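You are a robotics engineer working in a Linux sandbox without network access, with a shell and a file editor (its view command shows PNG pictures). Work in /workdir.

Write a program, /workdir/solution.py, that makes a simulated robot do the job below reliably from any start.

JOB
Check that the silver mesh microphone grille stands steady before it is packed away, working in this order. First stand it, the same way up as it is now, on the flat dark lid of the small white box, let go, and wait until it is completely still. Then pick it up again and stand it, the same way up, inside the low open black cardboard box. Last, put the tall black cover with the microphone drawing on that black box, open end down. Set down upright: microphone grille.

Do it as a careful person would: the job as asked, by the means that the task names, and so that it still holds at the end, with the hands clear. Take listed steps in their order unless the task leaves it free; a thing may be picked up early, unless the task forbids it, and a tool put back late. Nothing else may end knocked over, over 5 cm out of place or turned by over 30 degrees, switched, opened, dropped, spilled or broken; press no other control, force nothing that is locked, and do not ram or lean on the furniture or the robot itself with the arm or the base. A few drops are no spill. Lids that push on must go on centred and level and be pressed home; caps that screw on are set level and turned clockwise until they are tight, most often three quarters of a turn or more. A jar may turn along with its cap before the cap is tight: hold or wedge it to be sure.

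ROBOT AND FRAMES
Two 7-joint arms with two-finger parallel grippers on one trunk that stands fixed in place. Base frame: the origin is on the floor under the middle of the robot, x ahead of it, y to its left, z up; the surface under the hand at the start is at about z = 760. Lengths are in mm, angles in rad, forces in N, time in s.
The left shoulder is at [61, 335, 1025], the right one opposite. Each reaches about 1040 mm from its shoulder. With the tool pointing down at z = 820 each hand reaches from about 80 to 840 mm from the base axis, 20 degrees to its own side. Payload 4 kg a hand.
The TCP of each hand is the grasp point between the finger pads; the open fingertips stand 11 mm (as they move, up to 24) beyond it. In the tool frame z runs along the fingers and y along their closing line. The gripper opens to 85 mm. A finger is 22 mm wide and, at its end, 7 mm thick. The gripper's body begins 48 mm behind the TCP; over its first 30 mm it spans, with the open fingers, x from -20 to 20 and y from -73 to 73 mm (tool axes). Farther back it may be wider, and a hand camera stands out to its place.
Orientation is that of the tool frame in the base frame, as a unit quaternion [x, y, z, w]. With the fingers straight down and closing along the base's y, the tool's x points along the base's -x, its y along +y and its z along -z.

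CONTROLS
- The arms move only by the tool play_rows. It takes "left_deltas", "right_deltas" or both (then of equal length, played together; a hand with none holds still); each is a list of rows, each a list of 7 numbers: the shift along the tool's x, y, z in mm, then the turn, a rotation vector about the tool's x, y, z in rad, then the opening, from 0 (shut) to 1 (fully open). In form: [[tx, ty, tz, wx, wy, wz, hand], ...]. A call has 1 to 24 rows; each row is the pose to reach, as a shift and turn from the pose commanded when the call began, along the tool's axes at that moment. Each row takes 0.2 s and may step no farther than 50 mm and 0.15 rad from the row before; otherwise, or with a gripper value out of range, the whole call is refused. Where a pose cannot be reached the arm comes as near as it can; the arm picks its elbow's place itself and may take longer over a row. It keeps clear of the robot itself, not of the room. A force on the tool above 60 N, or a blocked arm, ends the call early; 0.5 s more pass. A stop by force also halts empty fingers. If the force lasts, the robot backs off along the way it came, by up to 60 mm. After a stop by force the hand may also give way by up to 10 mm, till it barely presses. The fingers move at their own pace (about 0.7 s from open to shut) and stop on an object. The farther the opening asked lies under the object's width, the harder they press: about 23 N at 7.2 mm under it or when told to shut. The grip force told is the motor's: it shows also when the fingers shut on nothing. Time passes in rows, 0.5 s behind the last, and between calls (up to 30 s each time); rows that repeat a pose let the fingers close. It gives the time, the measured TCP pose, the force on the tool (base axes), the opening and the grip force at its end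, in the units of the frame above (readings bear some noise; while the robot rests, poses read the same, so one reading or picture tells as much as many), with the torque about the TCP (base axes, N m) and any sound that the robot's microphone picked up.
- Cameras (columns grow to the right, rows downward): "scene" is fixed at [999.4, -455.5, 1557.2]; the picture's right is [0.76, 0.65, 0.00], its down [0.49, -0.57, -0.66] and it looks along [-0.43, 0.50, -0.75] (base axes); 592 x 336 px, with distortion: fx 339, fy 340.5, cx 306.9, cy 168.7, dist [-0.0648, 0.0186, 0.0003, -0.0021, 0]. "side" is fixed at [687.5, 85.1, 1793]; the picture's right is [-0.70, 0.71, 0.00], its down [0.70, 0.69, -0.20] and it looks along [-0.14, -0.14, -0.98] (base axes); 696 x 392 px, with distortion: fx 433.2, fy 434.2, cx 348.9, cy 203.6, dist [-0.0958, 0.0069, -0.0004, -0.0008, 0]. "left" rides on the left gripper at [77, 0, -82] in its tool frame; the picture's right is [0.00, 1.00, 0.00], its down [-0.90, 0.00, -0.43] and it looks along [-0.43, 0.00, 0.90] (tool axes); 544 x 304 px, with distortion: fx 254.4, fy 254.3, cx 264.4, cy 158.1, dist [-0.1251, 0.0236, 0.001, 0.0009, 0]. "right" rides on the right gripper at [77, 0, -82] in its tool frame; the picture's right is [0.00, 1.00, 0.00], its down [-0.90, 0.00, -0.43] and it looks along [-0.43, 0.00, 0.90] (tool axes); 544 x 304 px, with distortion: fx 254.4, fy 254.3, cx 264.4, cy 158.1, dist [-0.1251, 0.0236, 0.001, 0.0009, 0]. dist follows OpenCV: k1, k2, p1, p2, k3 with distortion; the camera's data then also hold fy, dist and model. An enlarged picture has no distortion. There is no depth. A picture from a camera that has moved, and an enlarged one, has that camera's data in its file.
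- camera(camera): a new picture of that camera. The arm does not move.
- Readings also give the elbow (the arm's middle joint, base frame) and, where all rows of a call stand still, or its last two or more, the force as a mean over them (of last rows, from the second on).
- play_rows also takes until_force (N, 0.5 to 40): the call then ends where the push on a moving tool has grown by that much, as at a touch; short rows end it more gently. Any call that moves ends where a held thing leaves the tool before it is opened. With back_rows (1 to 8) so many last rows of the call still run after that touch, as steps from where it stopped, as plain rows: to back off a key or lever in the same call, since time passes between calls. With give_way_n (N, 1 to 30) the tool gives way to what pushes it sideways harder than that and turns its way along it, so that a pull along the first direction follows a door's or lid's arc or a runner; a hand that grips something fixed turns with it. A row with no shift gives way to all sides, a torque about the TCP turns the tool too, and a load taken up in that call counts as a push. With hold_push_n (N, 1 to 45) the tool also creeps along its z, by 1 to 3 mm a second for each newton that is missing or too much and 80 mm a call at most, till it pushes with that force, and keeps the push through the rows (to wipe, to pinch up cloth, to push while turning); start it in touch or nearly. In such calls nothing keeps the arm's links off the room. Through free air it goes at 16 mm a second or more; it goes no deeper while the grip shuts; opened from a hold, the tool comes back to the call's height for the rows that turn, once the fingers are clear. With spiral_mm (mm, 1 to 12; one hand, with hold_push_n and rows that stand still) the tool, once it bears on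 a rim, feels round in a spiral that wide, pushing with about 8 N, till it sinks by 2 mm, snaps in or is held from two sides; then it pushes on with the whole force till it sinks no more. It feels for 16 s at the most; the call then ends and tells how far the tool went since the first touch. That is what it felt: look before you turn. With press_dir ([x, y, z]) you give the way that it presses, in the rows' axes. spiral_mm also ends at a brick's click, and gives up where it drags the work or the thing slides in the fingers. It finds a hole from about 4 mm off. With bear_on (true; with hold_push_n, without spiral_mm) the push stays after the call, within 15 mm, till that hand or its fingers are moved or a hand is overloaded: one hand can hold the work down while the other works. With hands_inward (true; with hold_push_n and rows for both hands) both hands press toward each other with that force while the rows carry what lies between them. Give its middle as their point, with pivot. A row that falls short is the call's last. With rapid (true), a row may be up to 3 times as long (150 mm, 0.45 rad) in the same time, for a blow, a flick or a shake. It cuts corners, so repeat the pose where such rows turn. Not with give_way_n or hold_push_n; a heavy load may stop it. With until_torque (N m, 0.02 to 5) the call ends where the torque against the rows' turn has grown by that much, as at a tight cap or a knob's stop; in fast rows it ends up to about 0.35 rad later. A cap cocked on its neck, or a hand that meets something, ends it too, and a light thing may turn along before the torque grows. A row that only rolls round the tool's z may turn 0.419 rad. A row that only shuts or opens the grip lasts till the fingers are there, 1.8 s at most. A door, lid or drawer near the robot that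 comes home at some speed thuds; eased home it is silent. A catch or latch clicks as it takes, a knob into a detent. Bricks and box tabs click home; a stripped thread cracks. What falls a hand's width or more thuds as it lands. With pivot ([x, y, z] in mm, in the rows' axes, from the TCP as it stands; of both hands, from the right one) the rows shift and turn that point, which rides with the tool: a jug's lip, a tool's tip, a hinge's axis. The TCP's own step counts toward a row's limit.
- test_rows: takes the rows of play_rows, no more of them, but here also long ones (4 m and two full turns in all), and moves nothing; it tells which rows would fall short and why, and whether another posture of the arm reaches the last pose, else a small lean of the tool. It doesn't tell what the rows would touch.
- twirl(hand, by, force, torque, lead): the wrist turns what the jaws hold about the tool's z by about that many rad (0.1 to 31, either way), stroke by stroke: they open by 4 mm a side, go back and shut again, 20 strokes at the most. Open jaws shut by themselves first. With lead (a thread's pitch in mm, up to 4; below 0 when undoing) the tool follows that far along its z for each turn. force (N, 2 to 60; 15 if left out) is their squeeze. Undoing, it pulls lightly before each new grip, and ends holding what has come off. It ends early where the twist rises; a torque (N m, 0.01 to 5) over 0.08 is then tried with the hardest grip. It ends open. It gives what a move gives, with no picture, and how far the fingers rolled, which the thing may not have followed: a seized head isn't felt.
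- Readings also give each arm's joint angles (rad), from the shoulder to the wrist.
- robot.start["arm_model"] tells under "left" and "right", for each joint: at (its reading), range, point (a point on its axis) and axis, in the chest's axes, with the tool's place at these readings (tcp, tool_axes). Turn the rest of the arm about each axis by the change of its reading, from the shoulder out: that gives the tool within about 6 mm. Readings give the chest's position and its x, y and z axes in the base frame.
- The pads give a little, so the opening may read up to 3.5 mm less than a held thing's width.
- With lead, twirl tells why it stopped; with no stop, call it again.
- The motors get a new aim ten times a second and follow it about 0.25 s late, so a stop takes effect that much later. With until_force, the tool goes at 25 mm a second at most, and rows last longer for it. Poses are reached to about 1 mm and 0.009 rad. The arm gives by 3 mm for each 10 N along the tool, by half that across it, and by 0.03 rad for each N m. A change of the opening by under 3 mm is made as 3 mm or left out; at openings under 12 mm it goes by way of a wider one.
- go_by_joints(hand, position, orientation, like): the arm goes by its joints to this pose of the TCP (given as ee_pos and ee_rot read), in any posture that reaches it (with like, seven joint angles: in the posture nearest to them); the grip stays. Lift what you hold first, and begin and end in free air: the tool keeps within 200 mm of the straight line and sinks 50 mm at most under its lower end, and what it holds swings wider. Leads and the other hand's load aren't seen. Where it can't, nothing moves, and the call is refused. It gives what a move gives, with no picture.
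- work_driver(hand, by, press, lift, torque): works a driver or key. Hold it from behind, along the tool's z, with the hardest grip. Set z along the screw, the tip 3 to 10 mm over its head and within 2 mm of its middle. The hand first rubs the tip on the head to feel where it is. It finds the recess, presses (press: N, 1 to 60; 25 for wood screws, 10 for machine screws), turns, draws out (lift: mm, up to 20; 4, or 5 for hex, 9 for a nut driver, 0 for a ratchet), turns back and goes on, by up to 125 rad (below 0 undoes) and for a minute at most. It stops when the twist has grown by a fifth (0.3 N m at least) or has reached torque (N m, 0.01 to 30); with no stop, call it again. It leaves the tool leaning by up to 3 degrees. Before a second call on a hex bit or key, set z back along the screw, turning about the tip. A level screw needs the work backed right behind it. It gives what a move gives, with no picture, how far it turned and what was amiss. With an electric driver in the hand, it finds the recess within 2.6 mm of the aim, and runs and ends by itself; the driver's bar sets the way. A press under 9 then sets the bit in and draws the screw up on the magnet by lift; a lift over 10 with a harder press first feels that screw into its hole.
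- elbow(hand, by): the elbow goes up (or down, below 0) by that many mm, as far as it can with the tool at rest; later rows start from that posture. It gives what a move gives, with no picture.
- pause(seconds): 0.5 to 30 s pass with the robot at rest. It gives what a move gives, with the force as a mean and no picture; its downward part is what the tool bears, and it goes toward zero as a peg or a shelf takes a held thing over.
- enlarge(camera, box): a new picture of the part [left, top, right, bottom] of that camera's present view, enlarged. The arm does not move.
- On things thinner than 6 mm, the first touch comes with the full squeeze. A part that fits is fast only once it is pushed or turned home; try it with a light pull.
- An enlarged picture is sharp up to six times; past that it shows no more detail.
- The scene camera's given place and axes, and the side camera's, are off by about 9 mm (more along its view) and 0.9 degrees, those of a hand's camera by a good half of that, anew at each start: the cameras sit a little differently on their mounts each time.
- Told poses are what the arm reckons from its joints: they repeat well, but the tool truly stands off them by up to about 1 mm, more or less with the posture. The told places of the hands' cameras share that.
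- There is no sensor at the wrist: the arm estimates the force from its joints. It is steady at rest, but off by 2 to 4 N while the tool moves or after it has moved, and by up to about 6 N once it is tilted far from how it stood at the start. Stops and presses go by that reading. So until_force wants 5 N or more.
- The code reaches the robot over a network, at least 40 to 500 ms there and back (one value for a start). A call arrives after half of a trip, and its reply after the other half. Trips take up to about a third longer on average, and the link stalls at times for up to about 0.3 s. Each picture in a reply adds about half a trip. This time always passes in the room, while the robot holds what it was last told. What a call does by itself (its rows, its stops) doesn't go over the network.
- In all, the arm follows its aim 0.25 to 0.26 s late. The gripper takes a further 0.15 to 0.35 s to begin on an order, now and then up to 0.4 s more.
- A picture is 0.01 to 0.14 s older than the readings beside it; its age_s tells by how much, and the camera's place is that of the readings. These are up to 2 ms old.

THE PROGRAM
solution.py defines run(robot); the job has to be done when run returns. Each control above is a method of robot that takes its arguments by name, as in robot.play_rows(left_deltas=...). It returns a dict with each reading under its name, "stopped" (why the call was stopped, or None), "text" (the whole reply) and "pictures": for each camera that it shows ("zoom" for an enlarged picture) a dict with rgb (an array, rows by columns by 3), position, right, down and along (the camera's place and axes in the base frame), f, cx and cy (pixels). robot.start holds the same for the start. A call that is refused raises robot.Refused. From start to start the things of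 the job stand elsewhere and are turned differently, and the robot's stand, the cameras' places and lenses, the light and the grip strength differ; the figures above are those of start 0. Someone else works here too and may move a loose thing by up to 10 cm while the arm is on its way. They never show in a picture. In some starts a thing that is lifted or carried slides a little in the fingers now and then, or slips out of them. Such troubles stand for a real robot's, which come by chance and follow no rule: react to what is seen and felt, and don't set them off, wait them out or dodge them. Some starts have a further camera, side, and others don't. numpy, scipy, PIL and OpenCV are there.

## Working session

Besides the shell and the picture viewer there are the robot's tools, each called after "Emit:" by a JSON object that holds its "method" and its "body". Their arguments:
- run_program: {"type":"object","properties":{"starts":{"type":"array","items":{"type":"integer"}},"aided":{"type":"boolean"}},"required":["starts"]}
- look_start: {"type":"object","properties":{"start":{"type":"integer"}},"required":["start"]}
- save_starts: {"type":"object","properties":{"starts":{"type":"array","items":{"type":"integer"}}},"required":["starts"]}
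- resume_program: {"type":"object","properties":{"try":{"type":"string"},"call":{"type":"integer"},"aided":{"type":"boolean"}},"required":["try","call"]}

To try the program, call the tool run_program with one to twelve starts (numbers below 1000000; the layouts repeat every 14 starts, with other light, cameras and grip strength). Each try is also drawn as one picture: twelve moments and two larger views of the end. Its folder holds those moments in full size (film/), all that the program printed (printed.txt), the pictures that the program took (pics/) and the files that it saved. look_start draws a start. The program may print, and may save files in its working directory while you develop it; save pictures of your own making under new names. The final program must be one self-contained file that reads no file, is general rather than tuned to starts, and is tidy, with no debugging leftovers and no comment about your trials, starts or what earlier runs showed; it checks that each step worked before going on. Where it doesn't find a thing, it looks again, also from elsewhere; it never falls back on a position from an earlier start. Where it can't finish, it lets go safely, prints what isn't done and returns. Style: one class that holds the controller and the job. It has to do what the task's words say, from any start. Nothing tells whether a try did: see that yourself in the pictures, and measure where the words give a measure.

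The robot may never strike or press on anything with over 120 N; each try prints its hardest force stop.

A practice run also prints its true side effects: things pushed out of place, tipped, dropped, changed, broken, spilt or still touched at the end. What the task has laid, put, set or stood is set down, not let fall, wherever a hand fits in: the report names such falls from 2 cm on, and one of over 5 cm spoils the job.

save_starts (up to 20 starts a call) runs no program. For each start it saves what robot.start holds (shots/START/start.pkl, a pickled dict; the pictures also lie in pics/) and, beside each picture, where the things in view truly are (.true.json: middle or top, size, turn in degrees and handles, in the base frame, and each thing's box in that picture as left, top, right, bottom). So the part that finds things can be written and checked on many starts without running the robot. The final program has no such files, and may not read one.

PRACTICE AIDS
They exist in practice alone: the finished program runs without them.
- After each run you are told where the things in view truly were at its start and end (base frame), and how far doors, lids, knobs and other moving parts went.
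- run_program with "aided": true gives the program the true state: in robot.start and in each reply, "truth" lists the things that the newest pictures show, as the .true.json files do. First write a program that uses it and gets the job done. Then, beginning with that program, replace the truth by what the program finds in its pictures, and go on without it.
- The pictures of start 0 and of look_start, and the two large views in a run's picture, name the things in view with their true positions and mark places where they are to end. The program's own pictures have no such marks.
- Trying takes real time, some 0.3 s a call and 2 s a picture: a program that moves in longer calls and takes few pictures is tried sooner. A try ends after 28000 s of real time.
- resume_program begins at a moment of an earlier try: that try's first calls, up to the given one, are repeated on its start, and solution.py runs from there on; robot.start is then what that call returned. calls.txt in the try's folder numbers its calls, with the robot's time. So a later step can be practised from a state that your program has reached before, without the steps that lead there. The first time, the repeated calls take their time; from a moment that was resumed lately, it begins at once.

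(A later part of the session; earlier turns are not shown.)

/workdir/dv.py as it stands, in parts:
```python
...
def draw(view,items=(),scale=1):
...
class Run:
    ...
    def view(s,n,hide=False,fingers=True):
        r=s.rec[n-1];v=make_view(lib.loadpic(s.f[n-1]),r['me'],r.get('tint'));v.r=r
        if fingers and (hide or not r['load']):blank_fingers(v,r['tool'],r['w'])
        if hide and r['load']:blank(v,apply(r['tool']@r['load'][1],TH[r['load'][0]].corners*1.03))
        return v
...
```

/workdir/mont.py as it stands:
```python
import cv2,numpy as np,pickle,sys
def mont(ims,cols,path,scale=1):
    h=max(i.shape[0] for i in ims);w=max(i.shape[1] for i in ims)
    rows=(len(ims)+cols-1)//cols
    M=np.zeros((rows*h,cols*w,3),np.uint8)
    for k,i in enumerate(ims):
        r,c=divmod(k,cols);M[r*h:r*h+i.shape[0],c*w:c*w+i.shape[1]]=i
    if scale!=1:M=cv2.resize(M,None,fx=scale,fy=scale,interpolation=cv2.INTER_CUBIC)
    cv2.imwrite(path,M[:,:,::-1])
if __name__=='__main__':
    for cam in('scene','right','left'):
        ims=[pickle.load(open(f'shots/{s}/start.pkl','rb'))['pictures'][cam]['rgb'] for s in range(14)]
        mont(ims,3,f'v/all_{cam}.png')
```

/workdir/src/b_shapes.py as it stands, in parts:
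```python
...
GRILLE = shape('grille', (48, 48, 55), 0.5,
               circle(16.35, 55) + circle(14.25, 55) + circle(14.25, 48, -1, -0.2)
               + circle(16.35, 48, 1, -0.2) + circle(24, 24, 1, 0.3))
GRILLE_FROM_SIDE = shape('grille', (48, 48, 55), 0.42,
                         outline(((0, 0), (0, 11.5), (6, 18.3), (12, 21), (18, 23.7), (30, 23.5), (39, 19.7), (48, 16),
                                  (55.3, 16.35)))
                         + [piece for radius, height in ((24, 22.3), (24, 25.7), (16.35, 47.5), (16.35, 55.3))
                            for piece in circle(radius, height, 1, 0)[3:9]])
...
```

Emit:
{"method": "run_program", "body": {"starts": [1,2,5,9], "aided": true}}

```text
start 1: the program ran to its end; ended at 271 s after 151 calls; force stops 0; side effects: none; picture: runs/039_start1/film.png
truly, at the start (base frame, mm): microphone grille middle [332.0, 6.0, 787.0], turned 163.0 degrees; cable box lid middle [868.0, -138.0, 807.0], turned -112.0 degrees; microphone box top [893.0, -45.0, 764.0], turned -115.0 degrees; microphone box lid middle [488.0, -244.0, 823.0], turned -22.0 degrees; microphone box middle [893.0, -45.0, 785.0], turned -115.0 degrees; top c piano key middle [662.0, -4.0, 783.0], turned to -0.0 degrees (shut 0.0, open 4.0); high b piano key middle [671.0, 13.0, 783.0], turned to -0.0 degrees (shut 0.0, open 4.0); high a piano key middle [681.0, 33.0, 783.0], turned to -0.0 degrees (shut 0.0, open 4.0); high g piano key middle [693.0, 50.0, 783.0], turned to -0.0 degrees (shut 0.0, open 4.0); high a sharp piano key middle [697.0, 8.0, 787.0], turned to -0.0 degrees (shut 0.0, open 4.0); high f piano key middle [709.0, 64.0, 783.0], turned to -0.0 degrees (shut 0.0, open 4.0); high g sharp piano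 key middle [710.0, 25.0, 787.0], turned to -0.0 degrees (shut 0.0, open 4.0); high e piano key middle [720.0, 79.0, 783.0], turned to -0.0 degrees (shut 0.0, open 4.0); high f sharp piano key middle [722.0, 41.0, 787.0], turned to -0.0 degrees (shut 0.0, open 4.0); high d piano key middle [730.0, 99.0, 783.0], turned to -0.0 degrees (shut 0.0, open 4.0); music keyboard cord middle [621.0, -137.0, 768.0]
truly, at the end (base frame, mm): microphone grille middle [866.0, -136.0, 838.0], turned -120.0 degrees; cable box lid middle [868.0, -138.0, 807.0], turned -112.0 degrees; microphone box top [893.0, -45.0, 764.0], turned -115.0 degrees; microphone box lid middle [488.0, -244.0, 823.0], turned -22.0 degrees; microphone box middle [893.0, -45.0, 785.0], turned -115.0 degrees; top c piano key middle [662.0, -4.0, 783.0], turned to -0.0 degrees (shut 0.0, open 4.0); high b piano key middle [671.0, 13.0, 783.0], turned to -0.0 degrees (shut 0.0, open 4.0); high a sharp piano key middle [697.0, 8.0, 787.0], turned to -0.0 degrees (shut 0.0, open 4.0); high a piano key middle [681.0, 33.0, 783.0], turned to -0.0 degrees (shut 0.0, open 4.0); high g sharp piano key middle [710.0, 25.0, 787.0], turned to -0.0 degrees (shut 0.0, open 4.0); high g piano key middle [693.0, 50.0, 783.0], turned to -0.0 degrees (shut 0.0, open 4.0); high f sharp piano key middle [722.0, 41.0, 787.0], turned to -0.0 degrees (shut 0.0, open 4.0); high f piano key middle [709.0, 64.0, 783.0], turned to -0.0 degrees (shut 0.0, open 4.0); music keyboard cord middle [621.0, -137.0, 768.0]; high e piano key middle [720.0, 79.0, 783.0], turned to -0.0 degrees (shut 0.0, open 4.0); high d sharp piano key middle [746.0, 74.0, 787.0], turned to -0.0 degrees (shut 0.0, open 4.0)
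truly, parts that move: top c piano key turns from 0 (shut) to 4 (open) degrees: -0 at the start, -0 to -0 on the way, -0 at the end; high b piano key turns from 0 (shut) to 4 (open) degrees: -0 at the start, -0 to -0 on the way, -0 at the end; high a piano key turns from 0 (shut) to 4 (open) degrees: -0 at the start, -0 to -0 on the way, -0 at the end; high g piano key turns from 0 (shut) to 4 (open) degrees: -0 at the start, -0 to -0 on the way, -0 at the end; high a sharp piano key turns from 0 (shut) to 4 (open) degrees: -0 at the start, -0 to -0 on the way, -0 at the end; high f piano key turns from 0 (shut) to 4 (open) degrees: -0 at the start, -0 to -0 on the way, -0 at the end; high g sharp piano key turns from 0 (shut) to 4 (open) degrees: -0 at the start, -0 to -0 on the way, -0 at the end; high e piano key turns from 0 (shut) to 4 (open) degrees: -0 at the start, -0 to -0 on the way, -0 at the end
LAY [380.  48. 784.] -71

start 2: the program ran to its end; ended at 1244 s after 573 calls; force stops 0; side effects: none; picture: runs/039_start2/film.png
truly, at the start (base frame, mm): microphone grille middle [247.0, 193.0, 787.0], turned 7.0 degrees; cable box lid middle [868.0, -88.0, 807.0], turned -112.0 degrees; microphone box top [893.0, 5.0, 764.0], turned -115.0 degrees; microphone box lid middle [496.0, -96.0, 823.0], turned 71.0 degrees; microphone box middle [893.0, 5.0, 785.0], turned -115.0 degrees; music keyboard cord middle [621.0, -87.0, 768.0]; top c piano key middle [662.0, 46.0, 783.0], turned to -0.0 degrees (shut 0.0, open 4.0); high b piano key middle [671.0, 63.0, 783.0], turned to -0.0 degrees (shut 0.0, open 4.0); high a sharp piano key middle [697.0, 58.0, 787.0], turned to -0.0 degrees (shut 0.0, open 4.0); high a piano key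 middle [681.0, 83.0, 783.0], turned to -0.0 degrees (shut 0.0, open 4.0); high g sharp piano key middle [710.0, 75.0, 787.0], turned to -0.0 degrees (shut 0.0, open 4.0); high g piano key middle [693.0, 100.0, 783.0], turned to -0.0 degrees (shut 0.0, open 4.0); sticky note middle [834.0, 301.0, 1002.0], turned -112.0 degrees; high f sharp piano key middle [722.0, 91.0, 787.0], turned to -0.0 degrees (shut 0.0, open 4.0); high f piano key middle [709.0, 114.0, 783.0], turned to -0.0 degrees (shut 0.0, open 4.0)
truly, at the end (base frame, mm): microphone grille middle [403.0, 95.0, 783.0], turned -154.0 degrees; cable box lid middle [868.0, -88.0, 807.0], turned -112.0 degrees; microphone box top [893.0, 5.0, 764.0], turned -115.0 degrees; microphone box lid middle [496.0, -96.0, 823.0], turned 71.0 degrees; microphone box middle [893.0, 5.0, 785.0], turned -115.0 degrees; top c piano key middle [662.0, 46.0, 783.0], turned to -0.0 degrees (shut 0.0, open 4.0); high b piano key middle [671.0, 63.0, 783.0], turned to -0.0 degrees (shut 0.0, open 4.0); high a piano key middle [681.0, 83.0, 783.0], turned to -0.0 degrees (shut 0.0, open 4.0); music keyboard cord middle [621.0, -87.0, 768.0]; high g piano key middle [693.0, 100.0, 783.0], turned to -0.0 degrees (shut 0.0, open 4.0); high a sharp piano key middle [697.0, 58.0, 787.0], turned to -0.0 degrees (shut 0.0, open 4.0); high g sharp piano key middle [710.0, 75.0, 787.0], turned to -0.0 degrees (shut 0.0, open 4.0); high f piano key middle [709.0, 114.0, 783.0], turned to -0.0 degrees (shut 0.0, open 4.0); high f sharp piano key middle [722.0, 91.0, 787.0], turned to -0.0 degrees (shut 0.0, open 4.0); high e piano key middle [720.0, 129.0, 783.0], turned to -0.0 degrees (shut 0.0, open 4.0); high d piano key middle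 [730.0, 149.0, 783.0], turned to -0.0 degrees (shut 0.0, open 4.0)
truly, parts that move: top c piano key turns from 0 (shut) to 4 (open) degrees: -0 at the start, -0 to -0 on the way, -0 at the end; high b piano key turns from 0 (shut) to 4 (open) degrees: -0 at the start, -0 to -0 on the way, -0 at the end; high a sharp piano key turns from 0 (shut) to 4 (open) degrees: -0 at the start, -0 to -0 on the way, -0 at the end; high a piano key turns from 0 (shut) to 4 (open) degrees: -0 at the start, -0 to -0 on the way, -0 at the end; high g sharp piano key turns from 0 (shut) to 4 (open) degrees: -0 at the start, -0 to -0 on the way, -0 at the end; high g piano key turns from 0 (shut) to 4 (open) degrees: -0 at the start, -0 to -0 on the way, -0 at the end; high f sharp piano key turns from 0 (shut) to 4 (open) degrees: -0 at the start, -0 to -0 on the way, -0 at the end; high f piano key turns from 0 (shut) to 4 (open) degrees: -0 at the start, -0 to -0 on the way, -0 at the end
LAY [404.  93. 784.] 116
Setback: the grille has moved
Setback: the grille has moved
Setback: the grille has moved
Setback: the grille has moved
Setback: the grille has moved
Setback: the grille has moved
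Setback: the grille has moved

start 5: the program ran to its end; ended at 274 s after 150 calls; force stops 0; side effects: none; picture: runs/039_start5/film.png
truly, at the start (base frame, mm): microphone grille middle [298.0, 124.0, 787.0], turned 59.0 degrees; cable box lid middle [868.0, -88.0, 807.0], turned -112.0 degrees; microphone box top [893.0, 5.0, 764.0], turned -115.0 degrees; microphone box lid middle [474.0, -152.0, 823.0], turned 165.0 degrees; microphone box middle [893.0, 5.0, 785.0], turned -115.0 degrees; music keyboard cord middle [621.0, -87.0, 768.0]; top c piano key middle [662.0, 46.0, 783.0], turned to -0.0 degrees (shut 0.0, open 4.0); high b piano key middle [671.0, 63.0, 783.0], turned to -0.0 degrees (shut 0.0, open 4.0); high a piano key middle [681.0, 83.0, 783.0], turned to -0.0 degrees (shut 0.0, open 4.0); high g piano key middle [693.0, 100.0, 783.0], turned to -0.0 degrees (shut 0.0, open 4.0); high a sharp piano key middle [697.0, 58.0, 787.0], turned to -0.0 degrees (shut 0.0, open 4.0); high f piano key middle [709.0, 114.0, 783.0], turned to -0.0 degrees (shut 0.0, open 4.0); high g sharp piano key middle [710.0, 75.0, 787.0], turned to -0.0 degrees (shut 0.0, open 4.0); high e piano key middle [720.0, 129.0, 783.0], turned to -0.0 degrees (shut 0.0, open 4.0); high f sharp piano key middle [722.0, 91.0, 787.0], turned to -0.0 degrees (shut 0.0, open 4.0); high d piano key middle [730.0, 149.0, 783.0], turned to -0.0 degrees (shut 0.0, open 4.0)
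truly, at the end (base frame, mm): microphone grille middle [868.0, -86.0, 838.0], turned 120.0 degrees; cable box lid middle [868.0, -88.0, 807.0], turned -112.0 degrees; microphone box top [893.0, 5.0, 764.0], turned -115.0 degrees; microphone box lid middle [474.0, -152.0, 823.0], turned 165.0 degrees; microphone box middle [893.0, 5.0, 785.0], turned -115.0 degrees; top c piano key middle [662.0, 46.0, 783.0], turned to -0.0 degrees (shut 0.0, open 4.0); high b piano key middle [671.0, 63.0, 783.0], turned to -0.0 degrees (shut 0.0, open 4.0); high a sharp piano key middle [697.0, 58.0, 787.0], turned to -0.0 degrees (shut 0.0, open 4.0); high a piano key middle [681.0, 83.0, 783.0], turned to -0.0 degrees (shut 0.0, open 4.0); high g sharp piano key middle [710.0, 75.0, 787.0], turned to -0.0 degrees (shut 0.0, open 4.0); high g piano key middle [693.0, 100.0, 783.0], turned to -0.0 degrees (shut 0.0, open 4.0); high f sharp piano key middle [722.0, 91.0, 787.0], turned to -0.0 degrees (shut 0.0, open 4.0); high f piano key middle [709.0, 114.0, 783.0], turned to -0.0 degrees (shut 0.0, open 4.0); music keyboard cord middle [621.0, -87.0, 768.0]; high e piano key middle [720.0, 129.0, 783.0], turned to -0.0 degrees (shut 0.0, open 4.0); high d sharp piano key middle [746.0, 124.0, 787.0], turned to -0.0 degrees (shut 0.0, open 4.0)
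truly, parts that move: top c piano key turns from 0 (shut) to 4 (open) degrees: -0 at the start, -0 to -0 on the way, -0 at the end; high b piano key turns from 0 (shut) to 4 (open) degrees: -0 at the start, -0 to -0 on the way, -0 at the end; high a piano key turns from 0 (shut) to 4 (open) degrees: -0 at the start, -0 to -0 on the way, -0 at the end; high g piano key turns from 0 (shut) to 4 (open) degrees: -0 at the start, -0 to -0 on the way, -0 at the end; high a sharp piano key turns from 0 (shut) to 4 (open) degrees: -0 at the start, -0 to -0 on the way, -0 at the end; high f piano key turns from 0 (shut) to 4 (open) degrees: -0 at the start, -0 to -0 on the way, -0 at the end; high g sharp piano key turns from 0 (shut) to 4 (open) degrees: -0 at the start, -0 to -0 on the way, -0 at the end; high e piano key turns from 0 (shut) to 4 (open) degrees: -0 at the start, -0 to -0 on the way, -0 at the end
LAY [414. 229. 784.] -78

start 9: the program ran to its end; ended at 458 s after 221 calls; force stops 0; side effects: none; picture: runs/039_start9/film.png
truly, at the start (base frame, mm): microphone grille middle [411.0, 166.0, 787.0], turned 38.0 degrees; cable box lid middle [868.0, -88.0, 807.0], turned -112.0 degrees; microphone box top [893.0, 5.0, 764.0], turned -115.0 degrees; microphone box lid middle [473.0, -135.0, 823.0], turned 152.0 degrees; microphone box middle [893.0, 5.0, 785.0], turned -115.0 degrees; music keyboard cord middle [621.0, -87.0, 768.0]; top c piano key middle [662.0, 46.0, 783.0], turned to -0.0 degrees (shut 0.0, open 4.0); high b piano key middle [671.0, 63.0, 783.0], turned to -0.0 degrees (shut 0.0, open 4.0); high a sharp piano key middle [697.0, 58.0, 787.0], turned to -0.0 degrees (shut 0.0, open 4.0); high a piano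 key middle [681.0, 83.0, 783.0], turned to -0.0 degrees (shut 0.0, open 4.0); high g sharp piano key middle [710.0, 75.0, 787.0], turned to -0.0 degrees (shut 0.0, open 4.0); high g piano key middle [693.0, 100.0, 783.0], turned to -0.0 degrees (shut 0.0, open 4.0); high f sharp piano key middle [722.0, 91.0, 787.0], turned to -0.0 degrees (shut 0.0, open 4.0); wooden palm rest middle [773.0, 31.0, 770.0], turned -124.0 degrees; high f piano key middle [709.0, 114.0, 783.0], turned to -0.0 degrees (shut 0.0, open 4.0); sticky note middle [834.0, 301.0, 1002.0], turned -112.0 degrees
truly, at the end (base frame, mm): microphone grille middle [865.0, -86.0, 838.0], turned 62.0 degrees; cable box lid middle [868.0, -88.0, 807.0], turned -112.0 degrees; microphone box top [893.0, 5.0, 764.0], turned -115.0 degrees; microphone box lid middle [473.0, -135.0, 823.0], turned 152.0 degrees; microphone box middle [893.0, 5.0, 785.0], turned -115.0 degrees; top c piano key middle [662.0, 46.0, 783.0], turned to -0.0 degrees (shut 0.0, open 4.0); high b piano key middle [671.0, 63.0, 783.0], turned to -0.0 degrees (shut 0.0, open 4.0); high a sharp piano key middle [697.0, 58.0, 787.0], turned to -0.0 degrees (shut 0.0, open 4.0); high a piano key middle [681.0, 83.0, 783.0], turned to -0.0 degrees (shut 0.0, open 4.0); high g sharp piano key middle [710.0, 75.0, 787.0], turned to -0.0 degrees (shut 0.0, open 4.0); high g piano key middle [693.0, 100.0, 783.0], turned to -0.0 degrees (shut 0.0, open 4.0); high f sharp piano key middle [722.0, 91.0, 787.0], turned to -0.0 degrees (shut 0.0, open 4.0); high f piano key middle [709.0, 114.0, 783.0], turned to -0.0 degrees (shut 0.0, open 4.0); music keyboard cord middle [621.0, -87.0, 768.0]; high e piano key middle [720.0, 129.0, 783.0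], turned to -0.0 degrees (shut 0.0, open 4.0); high d sharp piano key middle [746.0, 124.0, 787.0], turned to -0.0 degrees (shut 0.0, open 4.0)
truly, parts that move: top c piano key turns from 0 (shut) to 4 (open) degrees: -0 at the start, -0 to -0 on the way, -0 at the end; high b piano key turns from 0 (shut) to 4 (open) degrees: -0 at the start, -0 to -0 on the way, -0 at the end; high a sharp piano key turns from 0 (shut) to 4 (open) degrees: -0 at the start, -0 to -0 on the way, -0 at the end; high a piano key turns from 0 (shut) to 4 (open) degrees: -0 at the start, -0 to -0 on the way, -0 at the end; high g sharp piano key turns from 0 (shut) to 4 (open) degrees: -0 at the start, -0 to -0 on the way, -0 at the end; high g piano key turns from 0 (shut) to 4 (open) degrees: -0 at the start, -0 to -0 on the way, -0 at the end; high f sharp piano key turns from 0 (shut) to 4 (open) degrees: -0 at the start, -0 to -0 on the way, -0 at the end; high f piano key turns from 0 (shut) to 4 (open) degrees: -0 at the start, -0 to -0 on the way, -0 at the end
LAY [511. 109. 784.] -122
Setback: the grille has moved
```

```bash
cd /workdir; for s in 1 2 5 9; do echo == $s; grep -n -E "LAY|grille|Setback|STOP|t -|az .* t 2[0-9] .*w 4" runs/039_start$s/log.txt | sed -n '6,42p' | cut -c1-175; done
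```

```text
== 1
29: 39  81.6 play [479.8 100.6 970.5] az -30 t 25 F [-0.8, -1.2, 1.3] w 47.5 17.9 q [ 0.4  0.2 -0.1  2.   0.   0.5 -0. ] el 1435  
30: 39  81.6 LAY (380.2344764906695, 48.39448431224474, 784) -71.39907087092529
32: 41  84.7 play [381.7  46.2 977.4] az -71 t 28 F [0.3, -0.2, 0.1] w 47.5 18.0 q [ 0.7  0.7 -0.2  1.2  0.3  1.7  0.3] el 1349  
33: 42  86.3 play [380.8  46.  807.5] az -71 t 28 F [-0.1, -0.8, 1.0] w 47.5 17.6 q [ 0.7  0.9 -0.2  1.4  0.3  1.3  0.2] el 1286  
34: 43  88.4 play [381.4  45.4 793.7] az -71 t 28 F [0.0, 0.0, 0.8] w 47.5 17.3 q [ 0.7  0.9 -0.2  1.4  0.3  1.3  0.2] el 1278 STOP stopped in row 7 (left hand): the force on 
35: 44  89.2 play [381.2  45.6 797.4] az -72 t 28 F [0.5, -0.2, -1.6] w 47.5 18.3 q [ 0.7  0.9 -0.2  1.4  0.3  1.3  0.2] el 1280  
61: 75 153.1    NOT grille pic 30 [369.8  67.5 755.2] err [-3.5  7.5 -6.7  0.  39.8 90. ] m 1.00 0.40 0.00
71: 90 198.7    NOT grille pic 37 [1040.    37.9  811. ] err [662.   -5.1  55.5   0.    0.   90. ] m 1.00 0.36 0.00
72: 91 198.7    NOT grille pic 38 [1038.8   39.9  811. ] err [660.8  -3.1  55.5   0.    0.   90. ] m 1.00 0.37 0.00
73: 92 198.7    NOT grille pic 39 [1039.1   41.4  811. ] err [661.1  -1.6  55.5   0.    0.   90. ] m 1.00 0.36 0.00
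75: 95 201.4    NOT grille pic 41 [822.  372.9 760. ] err [444.  329.9   4.5   0.    0.   90. ] m 0.67 0.44 0.00
76: 96 201.4    NOT grille pic 42 [823.2 372.9 760. ] err [445.2 329.9   4.5   0.    0.   90. ] m 0.69 0.44 0.00
77: 97 201.4    NOT grille pic 43 [821.9 373.  760. ] err [443.9 330.    4.5   0.    0.   90. ] m 0.67 0.45 0.00
79:100 206.5    NOT grille pic 45 [818.2 181.2 760. ] err [440.2 138.2   4.5   0.    0.   90. ] m 1.00 0.35 0.00
80:101 206.5    NOT grille pic 46 [818.7 180.8 760. ] err [440.7 137.8   4.5   0.    0.   90. ] m 1.00 0.35 0.00
81:102 206.5    NOT grille pic 47 [818.7 180.8 760. ] err [440.7 137.8   4.5   0.    0.   90. ] m 1.00 0.35 0.00
83:105 211.4    NOT grille pic 49 [810.3 356.5 777. ] err [432.3 313.5  21.5   0.    0.   90. ] m 0.64 0.42 0.00
84:106 211.4    NOT grille pic 50 [807.4 356.  777. ] err [429.4 313.   21.5   0.    0.   90. ] m 0.64 0.42 0.00
85:107 211.4    NOT grille pic 51 [810.1 356.3 777. ] err [432.1 313.3  21.5   0.    0.   90. ] m 0.64 0.42 0.00
88:111 220.7    NOT grille pic 53 [329.7  23.7 784. ] err [-21.3 -14.2   1.    0.   90.   90. ] m 1.00 0.39 0.00
90:114 222.6    see grille pic 55 [369.4  70.9 784. ] err [-0.2  1.7  1.   0.  90.  90. ] m 1.00 0.55 0.00
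95:119 232.4    see grille pic 56 [368.6  70.7 782.2] err [-1.1  1.5 -0.8  0.  90.  90. ] m 1.00 0.55 0.00
97:121 235.3    see grille pic 57 [368.6  70.7 783.4] err [-1.   1.5  0.4  0.  90.  90. ] m 1.00 0.57 0.00
98:122 237.1 play [377.2  44.9 790.5] az -72 t 25 F [-0.6, -1.8, -0.8] w 47.9 17.9 q [ 1.   0.9  0.3  1.5 -0.   1.2  0.5] el 1290  
99:124 238.3 play [377.7  44.9 801.8] az -72 t 25 F [-1.2, -1.3, -1.2] w 47.9 17.4 q [ 1.   0.9  0.3  1.5 -0.1  1.2  0.5] el 1295  
100:125 238.3    load grille pic 59 [369.2  70.7 794.6] err [-0.3  1.5  0.6  0.  89.9 90. ] shift [-0.  0. -0.] [0. 0. 0.]
101:126 240.4 play [377.7  45.5 970.2] az -72 t 25 F [-0.3, -1.4, -1.0] w 47.9 17.1 q [1.  0.6 0.4 1.3 0.  1.6 0.5] el 1359  
102:127 242.7 play [480.6 100.5 969.5] az -41 t 25 F [-0.4, -2.0, 0.5] w 47.9 17.1 q [ 0.7  0.2  0.4  2.  -0.4  0.6  0.7] el 1433  
105:130 247.4    load grille pic 60 [795.2 -96.3 846.7] err [-0.8  0.7 -0.8  0.   0.1  1. ] shift [0. 0. 0.] [0. 0. 0.]
109:135 250.5    load grille pic 63 [ 863.8 -137.   834.1] err [-1.4  0.1 -2.4  0.   0.5  1. ] shift [ 0.3 -0.3 -1.5] [-0.  -0.5  0. ]
112:138 253.4    load grille pic 64 [ 864.4 -135.5  822.2] err [-1.6  0.4 -2.3  0.   0.2  1. ] shift [0. 0. 0.] [0. 0. 0.]
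113:139 256.3 play [ 859.2 -131.3  837.3] az -30 t 65 F [0.5, -1.6, 4.6] w 47.9 18.0 q [ 0.3  1.3 -0.5  1.  -0.5 -0.3  1. ] el 1139 STOP stopped in row 9 (left hand): the forc
114:140 256.3    load grille pic 65 [ 865.4 -135.3  808.6] err [-0.8  0.7 -2.9  0.   0.5  1. ] shift [0. 0. 0.] [0. 0. 0.]
119:146 263.6    see grille pic 67 [ 864.2 -136.2  808.6] err [-1.8 -0.2 -1.9  0.   0.   0. ] m 1.00 0.61 0.00
121:149 267.0    see grille pic 69 [ 864.2 -136.2  808.6] err [-1.8 -0.2 -1.9  0.   0.   0. ] m 1.00 0.60 0.00
== 2
29: 39  92.4 play [480.2  99.7 970.3] az -30 t 25 F [-0.7, -0.6, 0.1] w 47.5 18.5 q [ 0.3  0.2 -0.3  2.   0.1  0.5 -0.1] el 1434  
30: 39  92.4 LAY (404.4725396523753, 92.85429039701859, 784) 115.62399821523928
32: 41  98.3 play [402.4  96.3 977.4] az 115 t 28 F [0.6, -0.3, -0.6] w 47.5 18.4 q [ 0.5  0.1  0.1  2.1 -0.6  0.7 -1.9] el 1443  
33: 42 100.5 play [402.9  95.6 807.2] az 115 t 28 F [-0.8, 0.1, 0.4] w 47.5 17.5 q [-0.3  0.8 -0.9  2.3 -1.1 -0.2 -1.2] el 1331  
34: 43 102.9 play [402.7  95.5 791.1] az 115 t 28 F [0.2, -0.9, 0.8] w 47.5 17.9 q [-0.3  0.9 -0.9  2.3 -1.  -0.4 -1.3] el 1302 STOP stopped in row 7 (left hand): the force on
35: 44 103.7 play [402.6  95.5 795.9] az 116 t 28 F [-0.1, 0.0, -1.3] w 47.5 17.5 q [-0.3  0.8 -0.9  2.3 -1.1 -0.3 -1.2] el 1311  
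61: 75 174.3    NOT grille pic 30 [407.4  69.9 756.3] err [ 4.1 -7.1 -5.9  0.  40.9 90. ] m 1.00 0.34 0.00
71: 90 221.8    NOT grille pic 37 [604.9 336.  811. ] err [201.9 241.   55.5   0.    0.   90. ] m 0.56 0.31 0.00
72: 91 221.8    NOT grille pic 38 [605.1 336.2 811. ] err [202.1 241.2  55.5   0.    0.   90. ] m 0.56 0.31 0.00
73: 92 221.8    NOT grille pic 39 [604.6 336.5 811. ] err [201.6 241.5  55.5   0.    0.   90. ] m 0.56 0.31 0.00
75: 95 225.3    NOT grille pic 41 [621.1 356.1 794. ] err [218.1 261.1  38.5   0.    0.   90. ] m 0.39 0.30 0.00
76: 96 225.3    NOT grille pic 42 [613.3 346.7 794. ] err [210.3 251.7  38.5   0.    0.   90. ] m 0.56 0.32 0.00
77: 97 225.3    NOT grille pic 43 [623.1 357.5 794. ] err [220.1 262.5  38.5   0.    0.   90. ] m 0.27 0.30 0.00
79:100 229.1    NOT grille pic 45 [638.8 376.8 760. ] err [235.8 281.8   4.5   0.    0.   90. ] m 0.41 0.28 0.00
80:101 229.1    NOT grille pic 46 [638.7 376.5 760. ] err [235.7 281.5   4.5   0.    0.   90. ] m 0.41 0.28 0.00
81:102 229.1    NOT grille pic 47 [638.7 375.8 760. ] err [235.7 280.8   4.5   0.    0.   90. ] m 0.41 0.28 0.00
83:105 233.0    NOT grille pic 49 [622.2 355.7 777. ] err [219.2 260.7  21.5   0.    0.   90. ] m 0.66 0.32 0.00
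84:106 233.0    NOT grille pic 50 [622.3 355.8 777. ] err [219.3 260.8  21.5   0.    0.   90. ] m 0.66 0.31 0.00
85:107 233.0    NOT grille pic 51 [628.7 370.9 777. ] err [225.7 275.9  21.5   0.    0.   90. ] m 0.41 0.28 0.00
88:111 245.4    NOT grille pic 53 [234.7 193.9 784. ] err [-195.8   99.     1.     0.    90.    90. ] m 1.00 0.38 0.00
91:115 249.6    see grille pic 55 [415.7  70.1 784. ] err [ 0.5 -0.2  1.   0.  90.  90. ] m 1.00 0.58 0.00
96:120 264.6    NOT grille pic 56 [417.   70.8 782. ] err [ 1.9  0.4 -1.   0.  90.  90. ] m 1.00 0.39 0.00
97:120 264.6 PRINT Setback: the grille has moved
120:149 331.3    NOT grille pic 67 [395.6 113.2 762.8] err [-0.3  2.4  1.1  0.  39.1 90. ] m 1.00 0.43 0.00
130:164 378.3    NOT grille pic 74 [821.6 225.1 760. ] err [418.6 130.1   4.5   0.    0.   90. ] m 1.00 0.34 0.00
131:165 378.3    NOT grille pic 75 [821.5 225.  760. ] err [418.5 130.    4.5   0.    0.   90. ] m 1.00 0.35 0.00
132:166 378.3    NOT grille pic 76 [821.3 225.3 760. ] err [418.3 130.3   4.5   0.    0.   90. ] m 1.00 0.33 0.00
134:169 384.6    NOT grille pic 78 [604.1 336.2 811. ] err [201.1 241.2  55.5   0.    0.   90. ] m 0.56 0.30 0.00
135:170 384.6    NOT grille pic 79 [611.9 344.8 811. ] err [208.9 249.8  55.5   0.    0.   90. ] m 0.32 0.31 0.00
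136:171 384.6    NOT grille pic 80 [612.6 345.3 811. ] err [209.6 250.3  55.5   0.    0.   90. ] m 0.27 0.30 0.00
138:174 388.1    NOT grille pic 82 [621.9 356.2 794. ] err [218.9 261.2  38.5   0.    0.   90. ] m 0.32 0.32 0.00
139:175 388.1    NOT grille pic 83 [622.  356.2 794. ] err [219.  261.2  38.5   0.    0.   90. ] m 0.32 0.31 0.00
140:176 388.1    NOT grille pic 84 [623.4 357.2 794. ] err [220.4 262.2  38.5   0.    0.   90. ] m 0.27 0.30 0.00
142:179 391.8    NOT grille pic 86 [631.1 366.7 777. ] err [228.1 271.7  21.5   0.    0.   90. ] m 0.27 0.33 0.00
143:180 391.8    NOT grille pic 87 [632.6 369.8 777. ] err [229.6 274.8  21.5   0.    0.   90. ] m 0.24 0.32 0.00
144:181 391.8    NOT grille pic 88 [631.1 367.2 777. ] err [228.1 272.2  21.5   0.    0.   90. ] m 0.27 0.33 0.00
147:185 403.9    NOT grille pic 90 [238.5 189.2 784. ] err [-192.    94.4    1.     0.    90.    90. ] m 1.00 0.38 0.00
== 5
29: 39  85.3 play [480.5  99.4 971.5] az -30 t 25 F [1.6, -0.2, -1.9] w 47.6 16.6 q [ 0.2  0.3 -0.4  2.   0.2  0.5 -0.2] el 1433  
30: 39  85.3 LAY (414.2247329409454, 229.37106782584368, 784) -78.4290392578806
32: 41  88.6 play [414.9 225.5 977.6] az -78 t 28 F [1.2, 1.2, -0.7] w 47.6 16.6 q [ 0.3  0.5 -0.5  1.6  0.5  1.5  0.5] el 1396  
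33: 42  90.2 play [415.1 225.3 807.4] az -78 t 28 F [1.3, 0.0, 1.7] w 47.6 16.7 q [ 0.3  0.8 -0.4  1.8  0.7  1.1  0.3] el 1329  
34: 43  92.2 play [415.9 226.4 791.5] az -78 t 28 F [1.7, -0.9, 1.6] w 47.6 16.7 q [ 0.3  0.8 -0.4  1.8  0.7  1.1  0.2] el 1320 STOP stopped in row 6 (left hand): the force on
35: 44  92.9 play [415.7 225.3 795.8] az -78 t 28 F [0.9, 0.0, -0.7] w 47.6 16.7 q [ 0.3  0.8 -0.4  1.8  0.7  1.1  0.2] el 1322  
61: 75 155.6    NOT grille pic 30 [422.8 208.  757.2] err [ 0.3 -1.2 -4.3  0.  38.5 90. ] m 1.00 0.40 0.00
71: 90 200.8    NOT grille pic 37 [1069.3   64.8  777. ] err [ 650.3 -161.2   21.5    0.     0.    90. ] m 1.00 0.39 0.00
72: 91 200.8    NOT grille pic 38 [1063.7   85.6  777. ] err [ 644.7 -140.4   21.5    0.     0.    90. ] m 1.00 0.37 0.00
73: 92 200.8    NOT grille pic 39 [1043.    78.4  777. ] err [ 624.  -147.6   21.5    0.     0.    90. ] m 1.00 0.37 0.00
75: 95 205.6    NOT grille pic 41 [819.9 222.9 760. ] err [400.9  -3.1   4.5   0.    0.   90. ] m 1.00 0.35 0.00
76: 96 205.6    NOT grille pic 42 [819.4 223.6 760. ] err [400.4  -2.4   4.5   0.    0.   90. ] m 1.00 0.35 0.00
77: 97 205.6    NOT grille pic 43 [819.3 223.6 760. ] err [400.3  -2.4   4.5   0.    0.   90. ] m 1.00 0.37 0.00
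79:100 210.8    NOT grille pic 45 [1062.3  100.2  794. ] err [ 643.3 -125.8   38.5    0.     0.    90. ] m 1.00 0.37 0.00
80:101 210.8    NOT grille pic 46 [1053.2   83.2  794. ] err [ 634.2 -142.8   38.5    0.     0.    90. ] m 1.00 0.36 0.00
81:102 210.8    NOT grille pic 47 [1060.1   83.2  794. ] err [ 641.1 -142.8   38.5    0.     0.    90. ] m 1.00 0.35 0.00
83:105 213.6    NOT grille pic 49 [1062.   101.9  794. ] err [ 643.  -124.1   38.5    0.     0.    90. ] m 1.00 0.38 0.00
84:106 213.6    NOT grille pic 50 [1062.1  101.8  794. ] err [ 643.1 -124.2   38.5    0.     0.    90. ] m 1.00 0.38 0.00
85:107 213.6    NOT grille pic 51 [1054.6   84.4  794. ] err [ 635.6 -141.6   38.5    0.     0.    90. ] m 1.00 0.37 0.00
88:111 223.7    NOT grille pic 53 [302.3 125.3 784. ] err [-144.1  -99.3    1.     0.    90.    90. ] m 1.00 0.37 0.00
90:114 226.2    see grille pic 55 [413.2 253.8 784. ] err [-0.4  0.8  1.   0.  90.  90. ] m 1.00 0.54 0.00
95:119 236.6    see grille pic 56 [412.9 253.7 782.7] err [-0.6  0.8 -0.3  0.  90.  90. ] m 1.00 0.56 0.00
97:121 239.6    see grille pic 57 [412.4 253.6 782.2] err [-1.2  0.6 -0.8  0.  90.  90. ] m 1.00 0.58 0.00
98:122 241.6 play [417.7 227.3 791.5] az -79 t 25 F [-0.3, 1.2, 2.8] w 47.6 16.2 q [0.8 0.8 0.4 1.9 0.1 0.8 0.8] el 1331  
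99:124 243.1 play [417.4 227.2 803.1] az -79 t 25 F [2.5, 1.4, -0.2] w 47.6 16.9 q [0.8 0.7 0.4 1.9 0.1 0.9 0.8] el 1338  
100:125 243.1    load grille pic 59 [411.7 253.4 793.8] err [-0.8  0.5 -0.1  0.  89.9 90. ] shift [0. 0. 0.] [0. 0. 0.]
101:126 245.1 play [417.5 227.5 970. ] az -79 t 25 F [0.7, 1.2, -0.9] w 47.6 16.9 q [0.8 0.4 0.4 1.7 0.2 1.3 0.9] el 1404  
102:127 247.6 play [480.1 100.2 970.5] az -28 t 25 F [1.8, -0.3, 0.0] w 47.6 17.1 q [ 0.9  0.2  0.5  2.  -0.3  0.5  0.2] el 1434  
105:131 252.8    load grille pic 61 [792.2 -47.9 846.6] err [-1.2 -0.2  0.1  0.   1.2  1. ] shift [-3.6 -0.7 -0. ] [-0.   1.4 -0. ]
109:135 255.7    load grille pic 63 [866.  -86.4 836.5] err [-1.  -0.4 -0.   0.   0.1  1. ] shift [0. 0. 0.] [0. 0. 0.]
111:137 257.2    load grille pic 64 [865.7 -86.3 821.4] err [-1.1 -0.3 -1.1  0.   0.4  1. ] shift [-0.  0.  0.] [0. 0. 0.]
112:138 259.8 play [861.5 -82.7 837.1] az -27 t 66 F [1.9, -0.5, -1.7] w 46.3 14.9 q [ 0.3  1.2 -0.4  1.1 -0.3 -0.4  0.6] el 1167 STOP stopped in row 8 (left hand): the force 
113:139 259.8    load grille pic 65 [866.6 -86.6 810.4] err [-1.3 -0.5 -0.1  0.   0.1  0. ] shift [ 0. -0.  0.] [0. 0. 0.]
118:145 266.8    see grille pic 67 [867.  -86.1 810.4] err [-1.  -0.1 -0.1  0.   0.   0. ] m 1.00 0.63 0.00
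120:148 270.3    see grille pic 69 [867.1 -86.1 810.4] err [-0.9 -0.1 -0.1  0.   0.   0. ] m 1.00 0.62 0.00
== 9
29: 39  90.3 play [480.3  99.9 970.1] az -30 t 25 F [-0.9, 0.3, 0.2] w 46.4 18.2 q [ 0.4  0.2 -0.1  2.   0.   0.5 -0. ] el 1435  
30: 39  90.3 LAY (510.5330418616759, 109.49637432995146, 784) -122.15306718862779
32: 41  94.9 play [510.  106.8 977.5] az -122 t 28 F [-0.4, 1.0, 1.3] w 45.6 20.1 q [ 0.6  0.6 -0.3  1.4  0.6  1.3  1.1] el 1377  
33: 42  96.6 play [509.5 107.1 806.9] az -122 t 28 F [-0.6, -0.5, 1.1] w 45.6 19.8 q [ 0.6  0.8 -0.2  1.6  0.8  1.   0.8] el 1313  
34: 43  98.9 play [510.2 106.8 792.3] az -122 t 28 F [-0.2, 0.8, 2.1] w 45.6 20.4 q [ 0.6  0.8 -0.2  1.6  0.8  1.   0.8] el 1305 STOP stopped in row 6 (left hand): the force o
35: 44  99.8 play [510.1 107.  796.4] az -122 t 28 F [-0.4, 1.2, 1.2] w 45.6 20.3 q [ 0.6  0.8 -0.2  1.6  0.8  1.   0.8] el 1308  
61: 75 166.7    NOT grille pic 30 [495.7  78.  765.1] err [-13.9 -14.1   6.8   0.   26.1  90. ] m 1.00 0.36 0.00
71: 90 213.1    NOT grille pic 37 [1069.5   85.8  777. ] err [554.5 -17.2  21.5   0.    0.   90. ] m 1.00 0.39 0.00
72: 91 213.1    NOT grille pic 38 [1051.9   77.   777. ] err [536.9 -26.   21.5   0.    0.   90. ] m 1.00 0.39 0.00
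73: 92 213.1    NOT grille pic 39 [1069.5   85.4  777. ] err [554.5 -17.6  21.5   0.    0.   90. ] m 1.00 0.39 0.00
75: 95 218.9    NOT grille pic 41 [821. 226. 760.] err [306.  123.    4.5   0.    0.   90. ] m 1.00 0.35 0.00
76: 96 218.9    NOT grille pic 42 [819.5 224.8 760. ] err [304.5 121.8   4.5   0.    0.   90. ] m 1.00 0.35 0.00
77: 97 218.9    NOT grille pic 43 [820.6 226.1 760. ] err [305.6 123.1   4.5   0.    0.   90. ] m 1.00 0.34 0.00
79:100 230.8    NOT grille pic 45 [500.7  95.2 760. ] err [-14.3  -7.8   4.5   0.    0.   90. ] m 1.00 0.39 0.00
80:101 230.8    NOT grille pic 46 [501.5  94.9 760. ] err [-13.5  -8.1   4.5   0.    0.   90. ] m 1.00 0.35 0.00
81:102 230.8    NOT grille pic 47 [506.9 102.6 760. ] err [-8.1 -0.4  4.5  0.   0.  90. ] m 1.00 0.39 0.00
83:105 239.4    NOT grille pic 49 [1067.   100.2  794. ] err [552.   -2.8  38.5   0.    0.   90. ] m 1.00 0.37 0.00
84:106 239.4    NOT grille pic 50 [1054.7   81.7  794. ] err [539.7 -21.3  38.5   0.    0.   90. ] m 1.00 0.37 0.00
85:107 239.4    NOT grille pic 51 [1055.8  103.8  794. ] err [540.8   0.8  38.5   0.    0.   90. ] m 1.00 0.38 0.00
88:111 250.2    NOT grille pic 53 [408.9 132.8 784. ] err [-133.5   28.1    1.     0.    90.    90. ] m 1.00 0.39 0.00
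90:114 253.3    see grille pic 55 [530.  126.9 784. ] err [ 0.6  0.5  1.   0.  90.  90. ] m 1.00 0.53 0.00
94:118 262.5 MOVED microphone grille [515.0, 103.0, 783.0] -32.0 -> [464.0, 119.0, 783.0] -35.0 90
96:119 262.5 MOVED microphone grille [464.0, 119.0, 783.0] -35.0 -> [439.0, 127.0, 783.0] -36.0 90
97:119 262.5    NOT grille pic 56 [528.1 128.1 780.8] err [ 74.6 -22.3  -2.2   0.   90.   90. ] m 1.00 0.23 0.00
98:119 262.5 PRINT Setback: the grille has moved
121:148 329.9    NOT grille pic 67 [437.4 118.  752.6] err [ 2.6  1.5 -5.3  0.  24.2 90. ] m 1.00 0.38 0.00
131:163 377.8    NOT grille pic 74 [820.  225.3 760. ] err [381.   98.3   4.5   0.    0.   90. ] m 1.00 0.35 0.00
132:164 377.8    NOT grille pic 75 [820.7 226.6 760. ] err [381.7  99.6   4.5   0.    0.   90. ] m 1.00 0.35 0.00
133:165 377.8    NOT grille pic 76 [819.6 225.  760. ] err [380.6  98.    4.5   0.    0.   90. ] m 1.00 0.35 0.00
135:168 384.1    NOT grille pic 78 [1051.    76.6  777. ] err [612.  -50.4  21.5   0.    0.   90. ] m 1.00 0.38 0.00
136:169 384.1    NOT grille pic 79 [1047.5   77.6  777. ] err [608.5 -49.4  21.5   0.    0.   90. ] m 1.00 0.36 0.00
137:170 384.1    NOT grille pic 80 [1067.9   85.7  777. ] err [628.9 -41.3  21.5   0.    0.   90. ] m 1.00 0.41 0.00
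139:173 387.8    NOT grille pic 82 [1067.3  101.3  794. ] err [628.3 -25.7  38.5   0.    0.   90. ] m 1.00 0.37 0.00
140:174 387.8    NOT grille pic 83 [1055.2   83.6  794. ] err [616.2 -43.4  38.5   0.    0.   90. ] m 1.00 0.37 0.00
141:175 387.8    NOT grille pic 84 [1043.3   84.3  794. ] err [604.3 -42.7  38.5   0.    0.   90. ] m 1.00 0.37 0.00
143:178 393.9    NOT grille pic 86 [926.8 125.8 777. ] err [487.8  -1.2  21.5   0.    0.   90. ] m 1.00 0.37 0.00
144:179 393.9    NOT grille pic 87 [927.6 126.1 777. ] err [488.6  -0.9  21.5   0.    0.   90. ] m 1.00 0.37 0.00
```

```bash
cd /workdir; sed -n 88,100p runs/039_start9/log.txt | cut -c1-220; sed -n 88,98p runs/039_start2/log.txt | cut -c1-220; grep -E "grille pic.* 90\. +90\." runs/039_start2/log.txt runs/039_start9/log.txt | cut -c1-150; cat > q7.py <<'E'
from dv import *
ims=[]
for name,ns in(('039_start2',(53,55,56)),('039_start9',(53,55,56)),('039_start1',(55,56,57))):
    R=Run(name)
    for n in ns:
        e=[e for e in R.ev if e['pic']==n][0]
        ims.append(draw(R.view(n),[(GRILLE_FROM_SIDE if n<56 else GRILLE,e['at'])])[:304,:544])
mont(ims,3,'v/a.png')
E
python q7.py
```

```text
111 250.2    NOT grille pic 53 [408.9 132.8 784. ] err [-133.5   28.1    1.     0.    90.    90. ] m 1.00 0.39 0.00
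112 253.3 play [505.4  85.5 969.4] az -150 t 25 F [-1.5, 0.5, 2.3] w 85.1 0.0 q [-0.2  1.1 -1.4  1.1  0.6  1.7  1.7] el 1223  
114 253.3    see grille pic 55 [530.  126.9 784. ] err [ 0.6  0.5  1.   0.  90.  90. ] m 1.00 0.53 0.00
115 258.6 go_b [516.3 104.2 990.3] az -121 t 25 F [-0.6, 0.0, 1.4] w 85.1 0.1 q [ 0.6  0.6 -0.1  1.4  0.5  1.3  1.2] el 1383  
116 259.9 play [514.6 103.9 890.8] az -122 t 25 F [-0.3, 0.0, 2.4] w 85.1 0.1 q [ 0.7  0.7 -0.1  1.5  0.6  1.1  1.1] el 1355  
117 261.2 play [514.7 104.1 891.2] az -122 t 25 F [-0.1, 0.0, 2.6] w 65.9 0.1 q [ 0.7  0.7 -0.1  1.5  0.6  1.1  1.1] el 1356  
118 262.5 MOVED microphone grille [515.0, 103.0, 783.0] -32.0 -> [464.0, 119.0, 783.0] -35.0 90
118 262.5 play [520.8 113.1 841.5] az -122 t 25 F [0.2, 0.8, 1.8] w 65.9 0.1 q [ 0.6  0.7 -0.1  1.6  0.6  1.   1. ] el 1336  
119 262.5 MOVED microphone grille [464.0, 119.0, 783.0] -35.0 -> [439.0, 127.0, 783.0] -36.0 90
119 262.5    NOT grille pic 56 [528.1 128.1 780.8] err [ 74.6 -22.3  -2.2   0.   90.   90. ] m 1.00 0.23 0.00
119 262.5 PRINT Setback: the grille has moved
120 264.6 paus [520.9 112.8 841.8] az -122 t 25 F [-0.2, 0.2, 2.0] w 65.9 0.1 q [ 0.6  0.7 -0.1  1.6  0.6  1.   1. ] el 1337  
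121 265.8 play [520.9 112.9 841.9] az -122 t 25 F [-0.4, 0.1, 2.1] w 73.3 0.0 q [ 0.6  0.7 -0.1  1.6  0.6  1.   1. ] el 1337  
111 245.4    NOT grille pic 53 [234.7 193.9 784. ] err [-195.8   99.     1.     0.    90.    90. ] m 1.00 0.38 0.00
112 248.8 go_b [408.3  77.7 990. ] az -150 t 25 F [-1.2, 0.2, 0.8] w 85.2 0.0 q [-0.3  1.  -1.5  1.4  0.6  1.6  1.4] el 1247  
113 249.6 play [407.8  78.7 970.2] az -150 t 25 F [0.8, -0.5, 0.9] w 85.2 0.1 q [-0.3  1.1 -1.5  1.5  0.6  1.5  1.4] el 1239  
115 249.6    see grille pic 55 [415.7  70.1 784. ] err [ 0.5 -0.2  1.   0.  90.  90. ] m 1.00 0.58 0.00
116 261.0 go_b [404.   93.9 990.2] az 116 t 25 F [0.0, -0.2, -0.9] w 85.2 0.1 q [ 1.5  0.2  1.3  2.1 -0.7  0.9 -1.8] el 1435  
117 262.2 play [404.1  94.1 891.8] az 116 t 25 F [-0.4, 0.1, 0.7] w 85.2 0.1 q [ 1.2  0.4  1.   2.2 -1.2  0.8 -1.3] el 1405  
118 263.4 play [404.   94.1 891.9] az 116 t 25 F [-0.4, 0.0, 0.9] w 66.0 0.0 q [ 1.2  0.4  1.   2.2 -1.2  0.8 -1.3] el 1405  
119 264.6 play [408.   84.6 841.7] az 116 t 25 F [0.0, 0.0, 0.4] w 66.0 0.0 q [ 1.1  0.6  0.9  2.3 -1.5  0.7 -1.1] el 1376  
120 264.6    NOT grille pic 56 [417.   70.8 782. ] err [ 1.9  0.4 -1.   0.  90.  90. ] m 1.00 0.39 0.00
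120 264.6 PRINT Setback: the grille has moved
121 266.6 paus [408.   84.5 841.3] az 116 t 25 F [-0.2, 0.4, 0.2] w 66.0 0.0 q [ 1.1  0.6  0.9  2.3 -1.5  0.7 -1.1] el 1376  
runs/039_start2/log.txt:111 245.4    NOT grille pic 53 [234.7 193.9 784. ] err [-195.8   99.     1.     0.    90.    90. ] m 1.00 0.38 0.00
runs/039_start2/log.txt:115 249.6    see grille pic 55 [415.7  70.1 784. ] err [ 0.5 -0.2  1.   0.  90.  90. ] m 1.00 0.58 0.00
runs/039_start2/log.txt:120 264.6    NOT grille pic 56 [417.   70.8 782. ] err [ 1.9  0.4 -1.   0.  90.  90. ] m 1.00 0.39 0.00
runs/039_start2/log.txt:185 403.9    NOT grille pic 90 [238.5 189.2 784. ] err [-192.    94.4    1.     0.    90.    90. ] m 1.00 0.38 0.00
runs/039_start2/log.txt:189 408.1    see grille pic 92 [416.  70. 784.] err [ 1.  -0.3  1.   0.  90.  90. ] m 1.00 0.57 0.00
runs/039_start2/log.txt:194 422.8    NOT grille pic 93 [416.9  70.4 781.7] err [ 1.8  0.1 -1.3  0.  90.  90. ] m 1.00 0.38 0.00
runs/039_start2/log.txt:259 565.3    NOT grille pic 127 [238.4 191.2 784. ] err [-192.1   96.2    1.     0.    90.    90. ] m 1.00 0.38 0.00
runs/039_start2/log.txt:263 569.6    see grille pic 129 [415.8  70.1 784. ] err [ 0.6 -0.2  1.   0.  90.  90. ] m 1.00 0.57 0.00
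runs/039_start2/log.txt:268 584.3    NOT grille pic 130 [417.1  70.8 782.1] err [ 1.9  0.4 -0.9  0.  90.  90. ] m 1.00 0.37 0.00
runs/039_start2/log.txt:333 725.0    NOT grille pic 164 [266.9 153.6 784. ] err [-163.6   59.     1.     0.    90.    90. ] m 1.00 0.38 0.00
runs/039_start2/log.txt:337 729.5    see grille pic 166 [416.   70.1 784. ] err [ 0.8 -0.3  1.   0.  90.  90. ] m 1.00 0.58 0.00
runs/039_start2/log.txt:342 744.8    NOT grille pic 167 [417.2  70.7 781.7] err [ 2.   0.3 -1.3  0.  90.  90. ] m 1.00 0.39 0.00
runs/039_start2/log.txt:407 885.5    NOT grille pic 201 [190.3 188.  784. ] err [-185.2   92.7    1.     0.    90.    90. ] m 1.00 0.38 0.00
runs/039_start2/log.txt:411 889.7    see grille pic 203 [415.9  70.  784. ] err [ 0.9 -0.3  1.   0.  90.  90. ] m 1.00 0.57 0.00
runs/039_start2/log.txt:416 904.5    NOT grille pic 204 [416.3  70.2 781.8] err [ 1.3 -0.1 -1.2  0.  90.  90. ] m 1.00 0.39 0.00
runs/039_start2/log.txt:481 1051.0    NOT grille pic 238 [234.6 189.6 784. ] err [-195.9   94.5    1.     0.    90.    90. ] m 1.00 0.39 0.00
runs/039_start2/log.txt:485 1055.4    see grille pic 240 [415.9  70.  784. ] err [ 0.7 -0.3  1.   0.  90.  90. ] m 1.00 0.59 0.00
runs/039_start2/log.txt:490 1070.3    NOT grille pic 241 [417.3  70.7 782. ] err [ 2.1  0.4 -1.   0.  90.  90. ] m 1.00 0.39 0.00
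runs/039_start2/log.txt:555 1218.0    NOT grille pic 275 [234.7 193.5 784. ] err [-195.8   98.6    1.     0.    90.    90. ] m 1.00 0.39 0.00
runs/039_start2/log.txt:559 1222.1    see grille pic 277 [415.9  70.  784. ] err [ 0.9 -0.3  1.   0.  90.  90. ] m 1.00 0.59 0.00
runs/039_start2/log.txt:564 1236.7    NOT grille pic 278 [416.6  70.4 781.8] err [ 1.6  0.1 -1.2  0.  90.  90. ] m 1.00 0.39 0.00
runs/039_start9/log.txt:111 250.2    NOT grille pic 53 [408.9 132.8 784. ] err [-133.5   28.1    1.     0.    90.    90. ] m 1.00 0.39 0.00
runs/039_start9/log.txt:114 253.3    see grille pic 55 [530.  126.9 784. ] err [ 0.6  0.5  1.   0.  90.  90. ] m 1.00 0.53 0.00
runs/039_start9/log.txt:119 262.5    NOT grille pic 56 [528.1 128.1 780.8] err [ 74.6 -22.3  -2.2   0.   90.   90. ] m 1.00 0.23 0.00
runs/039_start9/log.txt:184 405.9    see grille pic 90 [455.3 150.2 784. ] err [ 0.1  0.9  1.   0.  90.  90. ] m 1.00 0.55 0.00
runs/039_start9/log.txt:189 415.1    see grille pic 91 [455.7 149.8 781.2] err [ 0.5  0.6 -1.8  0.  90.  90. ] m 1.00 0.55 0.00
runs/039_start9/log.txt:191 418.5    see grille pic 92 [455.5 150.  781.9] err [ 0.3  0.7 -1.1  0.  90.  90. ] m 1.00 0.54 0.00
runs/039_start9/log.txt:195 422.0    load grille pic 94 [455.6 149.2 793.4] err [ 0.5  1.  -0.6  0.  90.  90. ] shift [0. 0. 0.] [0. 0. 0.]
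```

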